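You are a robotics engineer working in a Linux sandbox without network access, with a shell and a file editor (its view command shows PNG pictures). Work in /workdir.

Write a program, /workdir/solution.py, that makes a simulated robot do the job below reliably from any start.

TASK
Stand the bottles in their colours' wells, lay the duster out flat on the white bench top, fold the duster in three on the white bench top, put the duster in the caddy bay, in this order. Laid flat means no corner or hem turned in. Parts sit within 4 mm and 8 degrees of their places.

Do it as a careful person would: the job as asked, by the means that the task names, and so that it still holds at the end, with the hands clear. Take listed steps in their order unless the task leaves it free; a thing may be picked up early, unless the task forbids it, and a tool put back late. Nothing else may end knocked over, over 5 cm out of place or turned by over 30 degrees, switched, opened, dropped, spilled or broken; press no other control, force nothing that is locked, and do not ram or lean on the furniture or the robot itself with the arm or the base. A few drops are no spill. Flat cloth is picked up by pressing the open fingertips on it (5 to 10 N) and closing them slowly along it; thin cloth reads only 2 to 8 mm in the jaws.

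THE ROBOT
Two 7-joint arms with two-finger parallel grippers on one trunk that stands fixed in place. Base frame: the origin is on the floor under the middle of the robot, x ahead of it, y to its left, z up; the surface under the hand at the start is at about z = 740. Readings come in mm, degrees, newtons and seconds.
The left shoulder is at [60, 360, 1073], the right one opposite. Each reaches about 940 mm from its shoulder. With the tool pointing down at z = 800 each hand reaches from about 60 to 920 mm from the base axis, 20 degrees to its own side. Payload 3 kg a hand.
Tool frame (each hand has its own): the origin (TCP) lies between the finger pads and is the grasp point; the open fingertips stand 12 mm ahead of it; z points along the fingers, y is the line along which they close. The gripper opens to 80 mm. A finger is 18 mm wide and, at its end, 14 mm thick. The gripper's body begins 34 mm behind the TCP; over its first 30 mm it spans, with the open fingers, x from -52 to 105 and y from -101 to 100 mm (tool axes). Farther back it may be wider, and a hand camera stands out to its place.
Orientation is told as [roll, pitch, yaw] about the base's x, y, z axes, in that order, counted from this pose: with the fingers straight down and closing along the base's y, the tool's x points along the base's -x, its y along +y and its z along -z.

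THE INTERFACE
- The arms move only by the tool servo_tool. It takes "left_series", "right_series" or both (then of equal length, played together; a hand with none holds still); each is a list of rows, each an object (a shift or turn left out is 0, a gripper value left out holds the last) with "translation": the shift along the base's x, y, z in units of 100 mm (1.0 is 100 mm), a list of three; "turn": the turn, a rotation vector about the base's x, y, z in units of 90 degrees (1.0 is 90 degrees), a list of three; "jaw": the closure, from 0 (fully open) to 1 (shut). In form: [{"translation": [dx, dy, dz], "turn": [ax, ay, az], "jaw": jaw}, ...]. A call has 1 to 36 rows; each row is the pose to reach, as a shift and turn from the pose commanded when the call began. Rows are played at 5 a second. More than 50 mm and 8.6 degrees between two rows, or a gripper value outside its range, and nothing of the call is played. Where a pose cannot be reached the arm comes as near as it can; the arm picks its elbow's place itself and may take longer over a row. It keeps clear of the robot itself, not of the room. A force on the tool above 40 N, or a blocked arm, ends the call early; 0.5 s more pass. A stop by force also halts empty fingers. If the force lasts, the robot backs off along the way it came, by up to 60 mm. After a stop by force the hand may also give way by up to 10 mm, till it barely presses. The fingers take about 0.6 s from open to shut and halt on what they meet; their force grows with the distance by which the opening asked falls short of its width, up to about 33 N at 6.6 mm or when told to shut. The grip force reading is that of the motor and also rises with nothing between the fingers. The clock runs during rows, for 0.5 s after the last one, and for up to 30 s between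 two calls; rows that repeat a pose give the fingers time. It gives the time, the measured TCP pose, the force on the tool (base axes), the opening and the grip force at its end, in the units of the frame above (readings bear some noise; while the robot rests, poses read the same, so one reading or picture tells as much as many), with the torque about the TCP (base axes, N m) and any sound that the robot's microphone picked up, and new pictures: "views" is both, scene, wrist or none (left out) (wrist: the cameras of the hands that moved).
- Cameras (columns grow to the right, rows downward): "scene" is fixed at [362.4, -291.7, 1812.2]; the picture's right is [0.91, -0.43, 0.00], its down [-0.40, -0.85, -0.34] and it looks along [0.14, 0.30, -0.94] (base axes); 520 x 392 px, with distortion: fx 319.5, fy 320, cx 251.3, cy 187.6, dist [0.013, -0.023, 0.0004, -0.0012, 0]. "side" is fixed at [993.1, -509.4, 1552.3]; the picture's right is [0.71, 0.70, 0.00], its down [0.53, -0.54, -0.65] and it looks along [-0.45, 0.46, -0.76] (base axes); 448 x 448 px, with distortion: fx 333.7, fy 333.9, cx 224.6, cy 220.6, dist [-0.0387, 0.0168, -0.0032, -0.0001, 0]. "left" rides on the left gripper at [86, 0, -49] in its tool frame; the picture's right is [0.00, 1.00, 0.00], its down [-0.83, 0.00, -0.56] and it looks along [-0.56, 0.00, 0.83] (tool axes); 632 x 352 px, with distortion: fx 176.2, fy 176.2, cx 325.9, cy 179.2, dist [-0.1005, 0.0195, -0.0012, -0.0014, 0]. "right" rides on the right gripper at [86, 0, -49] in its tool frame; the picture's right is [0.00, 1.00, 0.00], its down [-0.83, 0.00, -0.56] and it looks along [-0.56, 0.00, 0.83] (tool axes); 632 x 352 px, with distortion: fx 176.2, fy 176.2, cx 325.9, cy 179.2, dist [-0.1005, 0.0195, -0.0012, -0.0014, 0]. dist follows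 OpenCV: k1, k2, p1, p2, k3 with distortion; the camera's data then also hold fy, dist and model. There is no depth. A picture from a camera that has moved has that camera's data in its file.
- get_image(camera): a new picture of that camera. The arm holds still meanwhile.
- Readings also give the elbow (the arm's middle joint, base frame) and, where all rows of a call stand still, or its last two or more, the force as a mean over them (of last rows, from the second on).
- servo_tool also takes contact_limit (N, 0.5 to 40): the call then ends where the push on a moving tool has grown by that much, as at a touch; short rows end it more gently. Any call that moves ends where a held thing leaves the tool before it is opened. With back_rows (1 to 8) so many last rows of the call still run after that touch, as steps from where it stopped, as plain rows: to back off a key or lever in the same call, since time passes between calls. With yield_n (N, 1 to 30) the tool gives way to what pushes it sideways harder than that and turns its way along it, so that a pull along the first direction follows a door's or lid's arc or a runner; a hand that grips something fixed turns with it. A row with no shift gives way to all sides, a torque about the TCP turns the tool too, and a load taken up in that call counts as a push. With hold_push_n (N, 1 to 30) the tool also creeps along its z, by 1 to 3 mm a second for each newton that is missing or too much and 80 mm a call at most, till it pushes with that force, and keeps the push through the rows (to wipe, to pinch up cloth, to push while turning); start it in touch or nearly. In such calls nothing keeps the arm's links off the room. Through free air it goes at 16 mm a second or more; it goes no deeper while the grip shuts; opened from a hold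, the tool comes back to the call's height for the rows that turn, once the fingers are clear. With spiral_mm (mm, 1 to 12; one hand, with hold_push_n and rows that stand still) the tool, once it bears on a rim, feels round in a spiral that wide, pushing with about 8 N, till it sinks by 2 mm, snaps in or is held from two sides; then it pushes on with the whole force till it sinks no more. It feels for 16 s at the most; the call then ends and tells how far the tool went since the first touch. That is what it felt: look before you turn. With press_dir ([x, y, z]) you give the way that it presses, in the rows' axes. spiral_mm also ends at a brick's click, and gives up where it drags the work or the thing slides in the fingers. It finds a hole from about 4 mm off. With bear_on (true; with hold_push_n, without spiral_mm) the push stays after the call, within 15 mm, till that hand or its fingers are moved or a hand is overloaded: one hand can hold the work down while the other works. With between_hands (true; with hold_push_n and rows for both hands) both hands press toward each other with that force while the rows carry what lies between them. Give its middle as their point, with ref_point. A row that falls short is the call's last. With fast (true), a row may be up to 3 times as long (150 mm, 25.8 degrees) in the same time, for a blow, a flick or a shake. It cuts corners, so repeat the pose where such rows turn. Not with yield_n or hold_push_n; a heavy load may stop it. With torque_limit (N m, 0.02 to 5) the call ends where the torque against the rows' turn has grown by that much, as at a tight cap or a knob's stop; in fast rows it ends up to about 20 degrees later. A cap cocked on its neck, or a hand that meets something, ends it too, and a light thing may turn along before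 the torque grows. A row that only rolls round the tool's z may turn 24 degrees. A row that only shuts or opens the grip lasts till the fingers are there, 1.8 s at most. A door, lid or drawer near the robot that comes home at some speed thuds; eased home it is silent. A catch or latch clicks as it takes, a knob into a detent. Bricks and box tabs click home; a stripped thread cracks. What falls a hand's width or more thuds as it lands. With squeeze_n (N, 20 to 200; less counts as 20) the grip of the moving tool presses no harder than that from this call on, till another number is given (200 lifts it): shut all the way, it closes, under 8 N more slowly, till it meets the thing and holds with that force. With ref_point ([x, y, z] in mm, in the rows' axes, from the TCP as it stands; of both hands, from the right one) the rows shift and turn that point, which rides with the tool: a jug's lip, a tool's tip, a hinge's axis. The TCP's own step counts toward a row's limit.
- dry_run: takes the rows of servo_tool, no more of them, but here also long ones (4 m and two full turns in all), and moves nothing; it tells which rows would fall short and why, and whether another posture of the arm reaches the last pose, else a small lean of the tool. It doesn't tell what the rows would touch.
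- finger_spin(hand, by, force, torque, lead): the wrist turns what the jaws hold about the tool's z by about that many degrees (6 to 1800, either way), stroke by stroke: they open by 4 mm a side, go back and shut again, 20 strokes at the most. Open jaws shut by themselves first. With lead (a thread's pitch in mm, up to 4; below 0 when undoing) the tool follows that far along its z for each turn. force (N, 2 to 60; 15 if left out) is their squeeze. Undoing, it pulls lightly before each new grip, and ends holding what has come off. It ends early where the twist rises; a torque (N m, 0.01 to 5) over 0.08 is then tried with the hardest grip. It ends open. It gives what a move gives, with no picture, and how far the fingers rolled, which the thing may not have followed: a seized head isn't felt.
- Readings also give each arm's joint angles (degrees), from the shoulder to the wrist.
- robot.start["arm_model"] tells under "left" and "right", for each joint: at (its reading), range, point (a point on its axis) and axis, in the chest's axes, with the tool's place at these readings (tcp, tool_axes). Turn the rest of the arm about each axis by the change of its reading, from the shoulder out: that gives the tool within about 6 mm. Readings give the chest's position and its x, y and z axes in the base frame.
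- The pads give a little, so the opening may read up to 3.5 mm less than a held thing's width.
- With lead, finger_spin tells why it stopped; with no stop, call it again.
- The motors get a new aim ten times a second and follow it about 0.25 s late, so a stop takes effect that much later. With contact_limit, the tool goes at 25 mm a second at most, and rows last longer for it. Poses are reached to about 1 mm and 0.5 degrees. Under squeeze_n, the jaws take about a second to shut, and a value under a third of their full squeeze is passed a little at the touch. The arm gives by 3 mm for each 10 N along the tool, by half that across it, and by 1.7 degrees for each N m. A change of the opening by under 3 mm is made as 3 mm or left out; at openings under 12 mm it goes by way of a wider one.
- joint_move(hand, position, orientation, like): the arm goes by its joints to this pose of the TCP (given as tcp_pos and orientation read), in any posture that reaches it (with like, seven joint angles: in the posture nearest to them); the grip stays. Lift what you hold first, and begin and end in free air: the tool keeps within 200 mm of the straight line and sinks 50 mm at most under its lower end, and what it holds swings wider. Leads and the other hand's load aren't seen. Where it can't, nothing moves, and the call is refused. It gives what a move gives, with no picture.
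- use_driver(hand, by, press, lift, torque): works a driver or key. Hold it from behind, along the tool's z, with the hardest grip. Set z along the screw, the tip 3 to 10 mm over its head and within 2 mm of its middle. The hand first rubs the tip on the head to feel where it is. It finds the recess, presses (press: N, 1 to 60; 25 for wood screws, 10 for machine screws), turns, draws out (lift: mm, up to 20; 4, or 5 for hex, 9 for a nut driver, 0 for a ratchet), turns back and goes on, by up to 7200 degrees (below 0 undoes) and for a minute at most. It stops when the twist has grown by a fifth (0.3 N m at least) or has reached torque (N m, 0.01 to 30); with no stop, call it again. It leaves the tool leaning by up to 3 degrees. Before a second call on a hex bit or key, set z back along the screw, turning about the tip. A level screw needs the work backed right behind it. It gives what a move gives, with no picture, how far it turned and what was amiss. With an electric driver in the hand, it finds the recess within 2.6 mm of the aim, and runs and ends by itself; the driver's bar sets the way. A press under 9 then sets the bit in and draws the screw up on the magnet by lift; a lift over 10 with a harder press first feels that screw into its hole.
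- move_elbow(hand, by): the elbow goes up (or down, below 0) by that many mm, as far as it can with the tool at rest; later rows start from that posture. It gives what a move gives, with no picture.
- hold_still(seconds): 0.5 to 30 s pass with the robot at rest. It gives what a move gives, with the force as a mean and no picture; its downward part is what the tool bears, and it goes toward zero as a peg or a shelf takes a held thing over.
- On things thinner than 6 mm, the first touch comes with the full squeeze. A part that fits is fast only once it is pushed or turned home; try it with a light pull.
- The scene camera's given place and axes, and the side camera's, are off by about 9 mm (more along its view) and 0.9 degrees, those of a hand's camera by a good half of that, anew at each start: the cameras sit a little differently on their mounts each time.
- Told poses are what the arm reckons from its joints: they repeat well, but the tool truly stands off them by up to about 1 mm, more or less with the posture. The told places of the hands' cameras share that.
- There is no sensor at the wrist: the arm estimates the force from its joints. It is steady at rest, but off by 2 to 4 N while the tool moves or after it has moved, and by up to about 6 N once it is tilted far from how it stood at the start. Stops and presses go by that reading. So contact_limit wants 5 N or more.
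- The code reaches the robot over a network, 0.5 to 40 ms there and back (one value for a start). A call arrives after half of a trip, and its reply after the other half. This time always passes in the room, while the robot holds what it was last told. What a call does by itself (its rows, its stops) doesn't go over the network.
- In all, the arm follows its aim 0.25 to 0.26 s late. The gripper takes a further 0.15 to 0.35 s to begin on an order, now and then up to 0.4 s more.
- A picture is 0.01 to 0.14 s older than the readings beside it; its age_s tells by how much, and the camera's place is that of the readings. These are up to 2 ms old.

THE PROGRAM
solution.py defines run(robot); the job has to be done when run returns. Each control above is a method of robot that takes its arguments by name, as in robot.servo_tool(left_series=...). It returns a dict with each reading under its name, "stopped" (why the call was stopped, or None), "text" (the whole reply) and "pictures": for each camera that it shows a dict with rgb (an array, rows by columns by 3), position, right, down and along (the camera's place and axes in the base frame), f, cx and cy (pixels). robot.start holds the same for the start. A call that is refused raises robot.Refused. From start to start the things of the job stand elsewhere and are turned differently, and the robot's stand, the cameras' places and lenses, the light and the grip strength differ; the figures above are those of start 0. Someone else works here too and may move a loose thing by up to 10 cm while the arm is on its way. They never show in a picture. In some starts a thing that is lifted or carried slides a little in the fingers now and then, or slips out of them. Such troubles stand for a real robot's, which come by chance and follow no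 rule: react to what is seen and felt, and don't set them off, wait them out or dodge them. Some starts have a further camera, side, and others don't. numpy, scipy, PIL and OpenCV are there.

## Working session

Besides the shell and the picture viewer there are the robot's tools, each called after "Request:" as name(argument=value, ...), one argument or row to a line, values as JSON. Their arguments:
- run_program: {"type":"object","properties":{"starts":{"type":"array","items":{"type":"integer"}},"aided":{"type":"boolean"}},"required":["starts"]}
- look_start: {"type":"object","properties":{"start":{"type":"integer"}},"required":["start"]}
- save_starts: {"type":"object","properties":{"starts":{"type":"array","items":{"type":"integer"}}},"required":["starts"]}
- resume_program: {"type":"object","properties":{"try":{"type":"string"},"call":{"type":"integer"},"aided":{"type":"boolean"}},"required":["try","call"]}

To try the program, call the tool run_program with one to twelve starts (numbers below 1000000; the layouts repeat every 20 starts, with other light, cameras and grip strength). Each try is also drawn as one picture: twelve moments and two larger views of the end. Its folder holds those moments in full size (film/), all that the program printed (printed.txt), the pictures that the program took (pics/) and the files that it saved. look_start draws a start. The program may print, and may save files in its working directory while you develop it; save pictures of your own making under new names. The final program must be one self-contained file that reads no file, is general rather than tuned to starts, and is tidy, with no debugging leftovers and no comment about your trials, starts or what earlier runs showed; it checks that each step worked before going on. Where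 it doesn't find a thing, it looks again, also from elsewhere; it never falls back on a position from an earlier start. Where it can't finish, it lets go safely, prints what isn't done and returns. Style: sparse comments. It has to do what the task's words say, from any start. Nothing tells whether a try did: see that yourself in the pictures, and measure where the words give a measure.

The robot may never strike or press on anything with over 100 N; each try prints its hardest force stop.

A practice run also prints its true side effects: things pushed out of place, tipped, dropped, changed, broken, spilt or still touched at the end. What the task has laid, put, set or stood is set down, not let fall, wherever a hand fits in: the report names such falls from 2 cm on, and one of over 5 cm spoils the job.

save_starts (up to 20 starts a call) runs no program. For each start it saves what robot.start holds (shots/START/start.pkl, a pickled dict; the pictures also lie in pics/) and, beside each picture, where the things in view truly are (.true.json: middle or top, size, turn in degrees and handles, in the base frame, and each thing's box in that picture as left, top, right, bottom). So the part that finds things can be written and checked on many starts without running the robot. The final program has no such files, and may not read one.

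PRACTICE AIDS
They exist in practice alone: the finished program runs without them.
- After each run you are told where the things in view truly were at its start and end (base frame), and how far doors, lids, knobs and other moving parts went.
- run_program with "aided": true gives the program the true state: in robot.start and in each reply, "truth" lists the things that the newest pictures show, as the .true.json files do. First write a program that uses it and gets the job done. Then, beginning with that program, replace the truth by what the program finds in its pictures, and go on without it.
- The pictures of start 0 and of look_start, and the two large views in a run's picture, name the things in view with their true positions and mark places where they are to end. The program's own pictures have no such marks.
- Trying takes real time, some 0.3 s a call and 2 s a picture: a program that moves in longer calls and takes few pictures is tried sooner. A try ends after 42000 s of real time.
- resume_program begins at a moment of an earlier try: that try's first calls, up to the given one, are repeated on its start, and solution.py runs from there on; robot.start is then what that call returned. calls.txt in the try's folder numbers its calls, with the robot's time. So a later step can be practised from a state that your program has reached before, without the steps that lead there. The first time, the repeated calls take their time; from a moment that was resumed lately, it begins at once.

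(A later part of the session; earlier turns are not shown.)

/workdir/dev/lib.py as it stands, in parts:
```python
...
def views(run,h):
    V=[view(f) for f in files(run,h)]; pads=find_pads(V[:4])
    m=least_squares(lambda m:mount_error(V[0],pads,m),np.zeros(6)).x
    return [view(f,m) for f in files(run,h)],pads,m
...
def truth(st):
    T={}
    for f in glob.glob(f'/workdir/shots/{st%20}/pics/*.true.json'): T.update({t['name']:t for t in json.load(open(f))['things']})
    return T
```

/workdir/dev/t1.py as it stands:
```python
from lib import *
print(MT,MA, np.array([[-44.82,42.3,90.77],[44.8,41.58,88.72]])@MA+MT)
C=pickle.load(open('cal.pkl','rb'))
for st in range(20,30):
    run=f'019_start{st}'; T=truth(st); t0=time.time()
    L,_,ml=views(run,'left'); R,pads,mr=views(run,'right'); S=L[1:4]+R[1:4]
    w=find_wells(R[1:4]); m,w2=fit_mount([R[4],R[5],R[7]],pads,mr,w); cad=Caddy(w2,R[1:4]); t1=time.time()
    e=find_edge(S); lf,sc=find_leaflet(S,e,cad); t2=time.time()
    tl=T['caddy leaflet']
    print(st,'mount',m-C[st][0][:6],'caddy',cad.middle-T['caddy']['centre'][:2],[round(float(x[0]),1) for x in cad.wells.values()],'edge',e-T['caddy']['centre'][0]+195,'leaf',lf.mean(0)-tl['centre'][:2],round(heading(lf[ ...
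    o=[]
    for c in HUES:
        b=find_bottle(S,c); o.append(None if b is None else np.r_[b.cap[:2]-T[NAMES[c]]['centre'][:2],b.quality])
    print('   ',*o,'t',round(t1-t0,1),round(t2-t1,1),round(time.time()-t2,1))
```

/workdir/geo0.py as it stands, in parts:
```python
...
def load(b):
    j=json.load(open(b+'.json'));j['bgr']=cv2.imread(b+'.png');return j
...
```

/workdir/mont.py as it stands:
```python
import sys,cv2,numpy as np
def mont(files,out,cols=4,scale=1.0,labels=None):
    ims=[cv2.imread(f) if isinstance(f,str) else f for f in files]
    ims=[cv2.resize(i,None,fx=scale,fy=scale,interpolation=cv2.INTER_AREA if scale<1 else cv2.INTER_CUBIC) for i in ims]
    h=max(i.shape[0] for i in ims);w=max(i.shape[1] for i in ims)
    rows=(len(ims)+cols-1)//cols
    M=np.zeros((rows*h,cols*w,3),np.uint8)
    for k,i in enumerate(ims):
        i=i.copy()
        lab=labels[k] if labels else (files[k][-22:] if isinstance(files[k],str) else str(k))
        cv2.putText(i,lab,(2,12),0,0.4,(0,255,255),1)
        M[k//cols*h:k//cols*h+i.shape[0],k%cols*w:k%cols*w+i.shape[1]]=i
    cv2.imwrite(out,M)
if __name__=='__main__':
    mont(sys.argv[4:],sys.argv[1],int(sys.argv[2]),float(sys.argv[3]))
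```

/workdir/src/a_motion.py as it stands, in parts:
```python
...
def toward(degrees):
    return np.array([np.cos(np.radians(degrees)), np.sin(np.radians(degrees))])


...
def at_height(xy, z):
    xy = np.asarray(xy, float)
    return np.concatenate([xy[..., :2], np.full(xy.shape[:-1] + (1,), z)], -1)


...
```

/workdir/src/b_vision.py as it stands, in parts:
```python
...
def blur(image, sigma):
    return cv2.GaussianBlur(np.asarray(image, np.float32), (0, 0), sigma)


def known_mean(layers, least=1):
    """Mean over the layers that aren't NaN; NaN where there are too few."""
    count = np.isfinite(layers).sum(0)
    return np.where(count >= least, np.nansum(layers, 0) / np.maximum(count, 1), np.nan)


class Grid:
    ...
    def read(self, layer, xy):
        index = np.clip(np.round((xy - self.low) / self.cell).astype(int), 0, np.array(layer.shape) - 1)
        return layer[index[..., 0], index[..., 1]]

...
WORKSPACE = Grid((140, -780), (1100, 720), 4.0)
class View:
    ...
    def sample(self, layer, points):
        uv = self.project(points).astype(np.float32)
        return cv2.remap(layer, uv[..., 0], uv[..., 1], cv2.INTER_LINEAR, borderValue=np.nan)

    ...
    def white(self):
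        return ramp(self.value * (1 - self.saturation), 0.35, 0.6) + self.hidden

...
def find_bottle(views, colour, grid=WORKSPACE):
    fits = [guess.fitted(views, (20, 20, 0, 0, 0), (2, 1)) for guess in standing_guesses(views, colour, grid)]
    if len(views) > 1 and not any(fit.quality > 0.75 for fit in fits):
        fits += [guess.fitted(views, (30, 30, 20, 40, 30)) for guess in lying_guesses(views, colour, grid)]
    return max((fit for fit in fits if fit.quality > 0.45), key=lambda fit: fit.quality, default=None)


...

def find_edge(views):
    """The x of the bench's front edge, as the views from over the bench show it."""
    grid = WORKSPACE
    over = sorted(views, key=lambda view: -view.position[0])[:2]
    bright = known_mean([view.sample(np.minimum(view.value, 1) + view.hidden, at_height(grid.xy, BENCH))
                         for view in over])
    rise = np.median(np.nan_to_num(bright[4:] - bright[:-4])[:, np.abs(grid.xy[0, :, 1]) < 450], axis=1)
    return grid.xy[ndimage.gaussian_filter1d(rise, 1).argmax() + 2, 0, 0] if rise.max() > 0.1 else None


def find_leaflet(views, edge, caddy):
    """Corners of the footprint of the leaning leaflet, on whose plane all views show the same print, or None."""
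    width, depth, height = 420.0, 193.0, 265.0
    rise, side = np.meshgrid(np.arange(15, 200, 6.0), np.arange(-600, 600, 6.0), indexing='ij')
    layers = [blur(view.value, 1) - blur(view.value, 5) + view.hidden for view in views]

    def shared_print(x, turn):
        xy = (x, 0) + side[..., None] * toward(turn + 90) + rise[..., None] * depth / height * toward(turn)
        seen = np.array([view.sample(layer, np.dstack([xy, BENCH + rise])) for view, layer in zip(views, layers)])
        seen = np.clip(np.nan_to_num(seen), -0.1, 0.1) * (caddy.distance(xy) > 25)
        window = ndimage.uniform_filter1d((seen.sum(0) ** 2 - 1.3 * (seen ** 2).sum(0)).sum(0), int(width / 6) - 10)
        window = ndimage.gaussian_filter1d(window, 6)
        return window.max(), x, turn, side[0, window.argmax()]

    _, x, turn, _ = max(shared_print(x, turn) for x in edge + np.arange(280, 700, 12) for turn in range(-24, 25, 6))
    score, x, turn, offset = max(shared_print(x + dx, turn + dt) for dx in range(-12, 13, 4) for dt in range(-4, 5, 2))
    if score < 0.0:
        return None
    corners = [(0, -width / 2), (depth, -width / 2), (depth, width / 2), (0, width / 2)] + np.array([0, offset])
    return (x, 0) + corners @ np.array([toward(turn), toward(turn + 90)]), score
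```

```bash
cd /workdir && python - <<'EOF'
p='src/b_vision.py'; s=open(p).read()
a=s.index('def find_edge'); b=s.index('def find_leaflet')
s=s[:a]+'''def find_edge(views):
    """The x of the bench's front edge."""
    grid = WORKSPACE
    bright = known_mean([view.sample(view.white() * np.minimum(view.value, 1), at_height(grid.xy, BENCH))
                         for view in views])
    rise = np.median(np.nan_to_num(bright[4:] - bright[:-4])[:, np.abs(grid.xy[0, :, 1]) < 450], axis=1)
    return grid.xy[ndimage.gaussian_filter1d(rise, 1).argmax() + 2, 0, 0] if rise.max() > 0.1 else None


'''+s[b:]
open(p,'w').write(s)
EOF
cat > dev/t4.py <<'EOF'
from lib import *
ims=[]
for st in (20,22,23,24,27):
    run=f'019_start{st}'; T=truth(st); L,_,ml=views(run,'left'); R,pads,mr=views(run,'right'); S=L[0:4]+R[0:4]; tl=T['caddy leaflet']; turn=tl['yaw']+90
    rise, side = np.meshgrid(np.arange(-20, 280, 2.0), np.arange(-240, 240, 2.0), indexing='ij')
    layers = [blur(view.value, 1) - blur(view.value, 5) + view.hidden for view in S]
    def P(x,sl): return np.dstack([tl['centre'][:2]+side[...,None]*toward(turn+90)+(x+rise[...,None]*sl)*toward(turn),740+rise])
    def sc(x,sl):
        seen=np.clip(np.nan_to_num([v.sample(l,P(x,sl)[::2,::2]) for v,l in zip(S,layers)]),-.1,.1); return (seen.sum(0)**2-(seen**2).sum(0)).sum(),x,sl
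    b=max(sc(x,sl) for x in range(-130,-50,4) for sl in np.arange(.3,.9,.03)); print(st,b, find_edge(L[1:4]+R[1:4])-T['caddy']['centre'][0])
    if st in(20,24,23): ims+=[cv2.cvtColor((np.nan_to_num(v.sample(v.value+v.hidden,P(*b[1:])))[::-1,::-1]*200).clip(0,255).astype(np.uint8),cv2.COLOR_GRAY2BGR) for v in S]
mont(ims,'/workdir/v/a.png',8,1)
EOF
cd dev; python t4.py
```

```text
20 (np.float32(154.65569), -90, np.float64(0.44999999999999984)) -207.0
22 (np.float32(540.10974), -102, np.float64(0.5399999999999998)) -209.0
23 (np.float32(480.3422), -94, np.float64(0.5699999999999997)) -201.0Traceback (most recent call last):
  File "/workdir/dev/t4.py", line 4, in <module>
    run=f'019_start{st}'; T=truth(st); L,_,ml=views(run,'left'); R,pads,mr=views(run,'right'); S=L[0:4]+R[0:4]; tl=T['caddy leaflet']; turn=tl['yaw']+90
                                                                                                                   ~^^^^^^^^^^^^^^^^^
KeyError: 'caddy leaflet'
```

View /workdir/v/a.png

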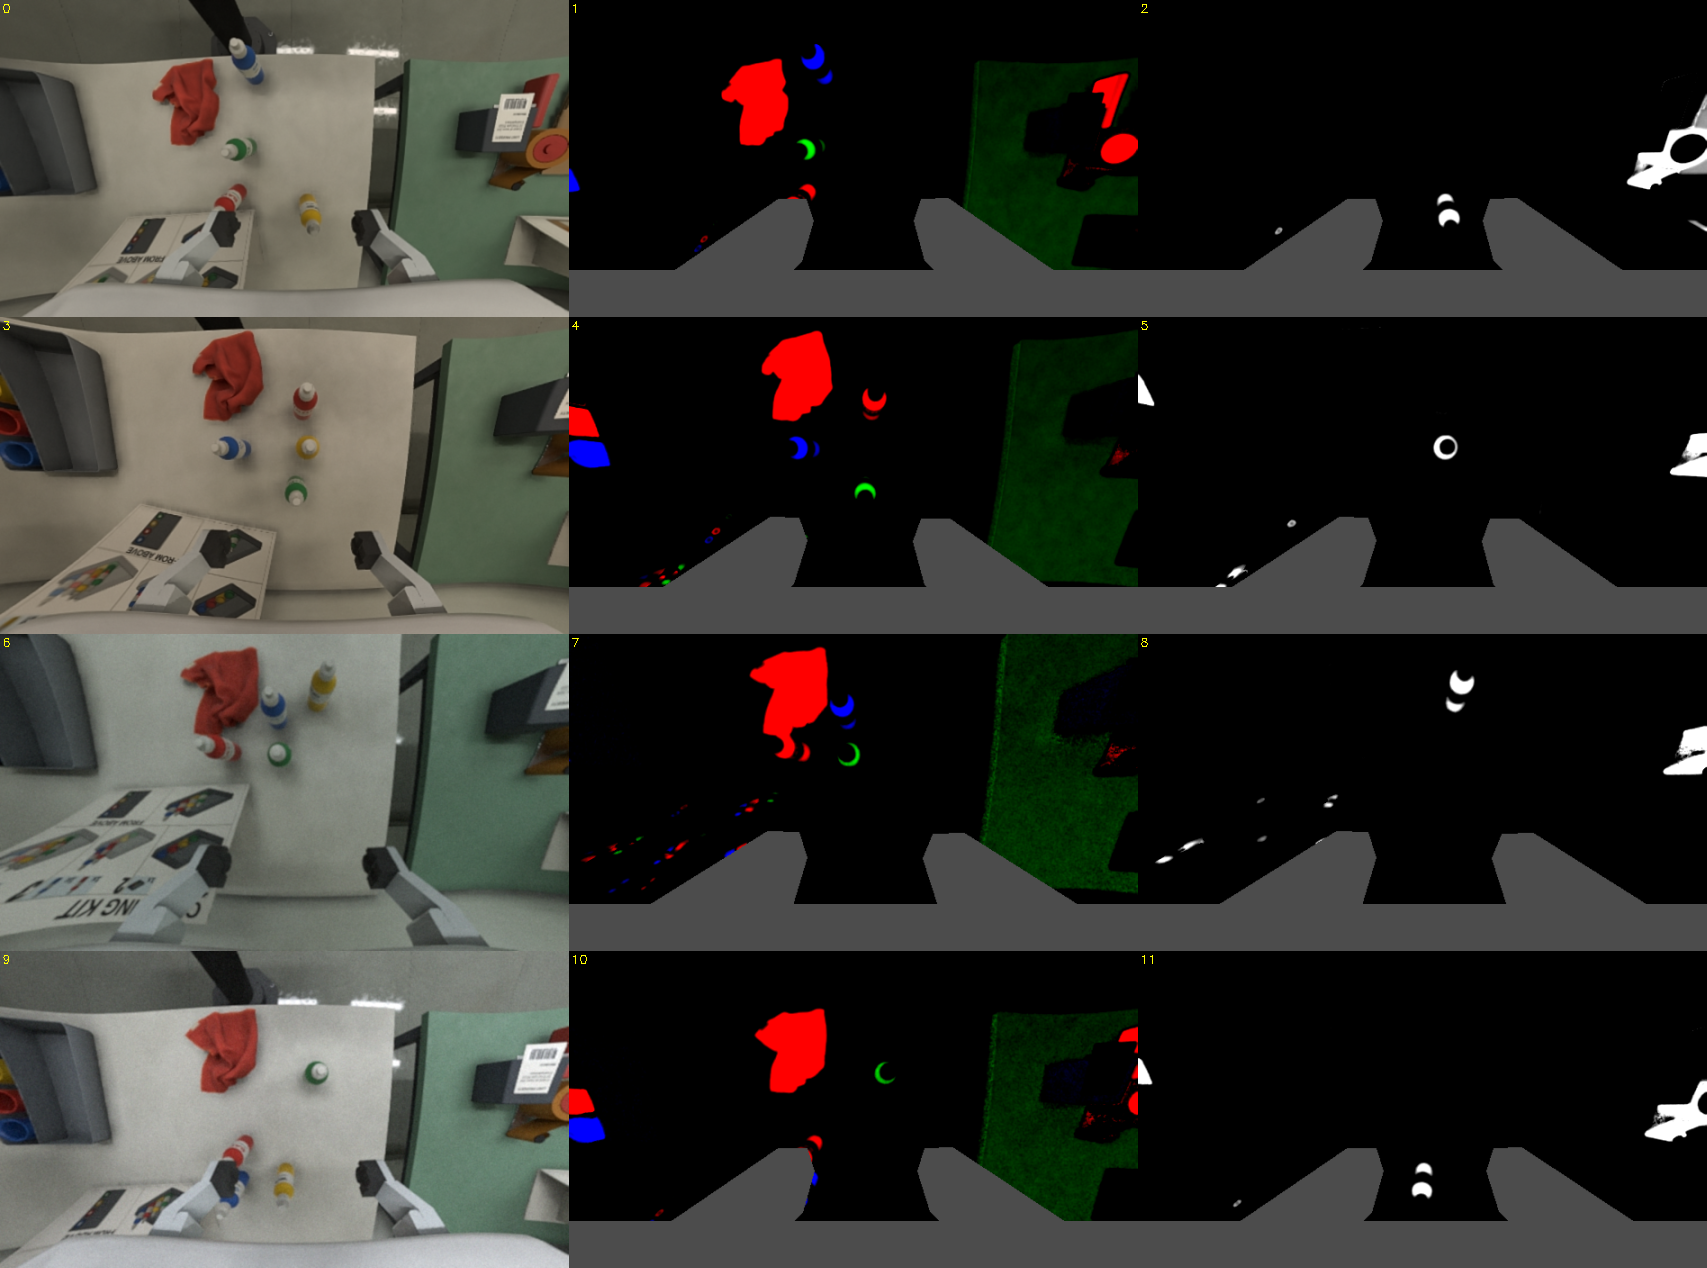

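```bash
cd /workdir && python - <<'EOF'
p='src/b_vision.py'; s=open(p).read()
s=s.replace("width, depth, height = 420.0, 193.0, 265.0","width, depth, slope = 420.0, 193.0, 0.53").replace("rise[..., None] * depth / height * toward(turn)","rise[..., None] * slope * toward(turn)")
s=s.replace("fit.quality > 0.75","fit.quality > 0.68")
open(p,'w').write(s)
p='dev/lib.py'; s=open(p).read()
s=s.replace("    return T\n","    for f in glob.glob(f'/workdir/runs/019_start{st%20+20}/truth2.pkl'): T={**pickle.load(open(f,'rb')),**T}\n    return T\n")
open(p,'w').write(s)
p='dev/t1.py'; s=open(p).read()
s=s.replace("S=L[1:4]+R[1:4]","S=L[0:4]+R[0:4]").replace("tl=T['caddy leaflet']","tl=T.get('caddy leaflet',dict(centre=[0,0,0],yaw=-90))")
open(p,'w').write(s)
EOF
cd dev && python t1.py
```

```text
[ 86.12   0.04 -49.51] [[ 0.    1.    0.  ]
 [-0.83  0.   -0.56]
 [-0.56 -0.    0.83]] [[  0.09 -44.77   1.75]
 [  1.84  44.85   0.47]]
20 mount [ 0.38  0.68  0.18  0.14 -0.32  0.29] caddy [ 1.22 -0.2 ] [38.8, -38.9, -116.3, 116.5] edge -12.0 leaf [-1.08 37.61] -1 0.55
    [ 0.86 -2.69  0.89] [ 1.06 -1.    0.88] [ 0.81 -1.81  0.88] [-0.09 -0.4   0.89] t 1.2 1.0 3.0
21 mount [-0.36  0.3  -0.19  0.08  0.03  0.03] caddy [ 0.07 -0.15] [38.7, -38.8, -116.0, 116.0] edge -16.0 leaf [-1.3  16.78] 0 1.42
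    [-2.36  0.5   0.85] [-2.24 -0.1   0.86] [-2.83 -0.39  0.77] [-3.49 -0.39  0.89] t 1.1 1.0 3.2
22 mount [-0.71 -0.11 -0.29 -0.06  0.19  0.02] caddy [-0.09  0.33] [38.7, -38.7, -116.2, 116.2] edge -14.0 leaf [-5.4  16.35] -1 2.97
    [-2.64  2.5   0.82] [-1.38  0.68  0.78] [-2.34  3.34  0.68] [-1.67  2.35  0.74] t 1.1 1.0 6.1
23 mount [-0.59 -0.08  0.14  0.08  0.13 -0.03] caddy [-0.8   0.02] [38.7, -38.5, -115.7, 115.6] edge -6.0 leaf [ 4.28 -1.12] 1 2.56
    [ 2.22 -0.23  0.86] [ 1.84 -3.43  0.83] [ 1.11 -1.47  0.84] [ 0.56 -0.77  0.87] t 1.1 1.0 2.5
24 mount [-0.61 -0.29 -0.05 -0.06  0.18 -0.23] caddy [-0.51  0.27] [38.6, -38.7, -115.7, 115.8] edge -12.0 leaf [ -2.79 -62.57] 1 0.5
    [-2.06 -1.57  0.88] [-1.58 -2.14  0.89] [-1.24 -0.48  0.86] [-2.43 -1.6   0.88] t 1.1 0.9 2.8
25 mount [-1.32 -0.    0.2   0.07  0.26  0.09] caddy [-0.41 -0.33] [38.7, -38.7, -115.8, 115.8] edge -12.0 leaf [  2.61 -26.82] 2 0.5
    [-0.18  0.1   0.88] [0.94 0.04 0.84] [-1.03  1.3   0.87] [-0.73  0.01  0.73] t 1.1 0.9 3.0
26 mount [-0.84 -0.3   0.11 -0.09  0.16  0.08] caddy [ 0.06 -0.09] [38.6, -38.7, -115.7, 115.8] edge -12.0 leaf [-4.05 42.82] 0 0.87
    [ 0.04 -1.66  0.86] [ 1.25 -1.2   0.85] [ 0.73 -1.05  0.87] [0.32 0.01 0.88] t 1.0 0.9 3.0
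27 mount [ 0.17  0.16  0.07  0.02 -0.19  0.36] caddy [ 1.02 -0.17] [38.6, -38.6, -115.7, 115.8] edge -12.0 leaf [ 0.6  14.71] 0 1.15
    [-0.19 -3.94  0.85] [-0.07 -3.22  0.84] [ 1.15 -2.24  0.85] [ 1.18 -1.51  0.87] t 1.1 1.0 3.2
28 mount [-0.67 -0.77 -0.23 -0.29  0.12 -0.06] caddy [0.45 0.08] [38.7, -38.8, -116.0, 116.1] edge -14.0 leaf [710.61 257.3 ] 16 0.32
    [-0.44  1.5   0.86] [-0.79 -0.44  0.83] [-1.57  0.24  0.86] [-1.69  0.71  0.87] t 1.1 1.0 2.9
29 mount [-0.25  0.43  0.4   0.27 -0.    0.1 ] caddy [-0.44 -0.05] [38.7, -38.7, -116.0, 116.0] edge -12.0 leaf [-5.5 -5. ] 0 1.7
    [-2.01 -1.9   0.85] [-1.12  0.05  0.83] [-1.99 -1.35  0.89] [-2.47 -1.66  0.88] t 1.1 1.0 2.5
```

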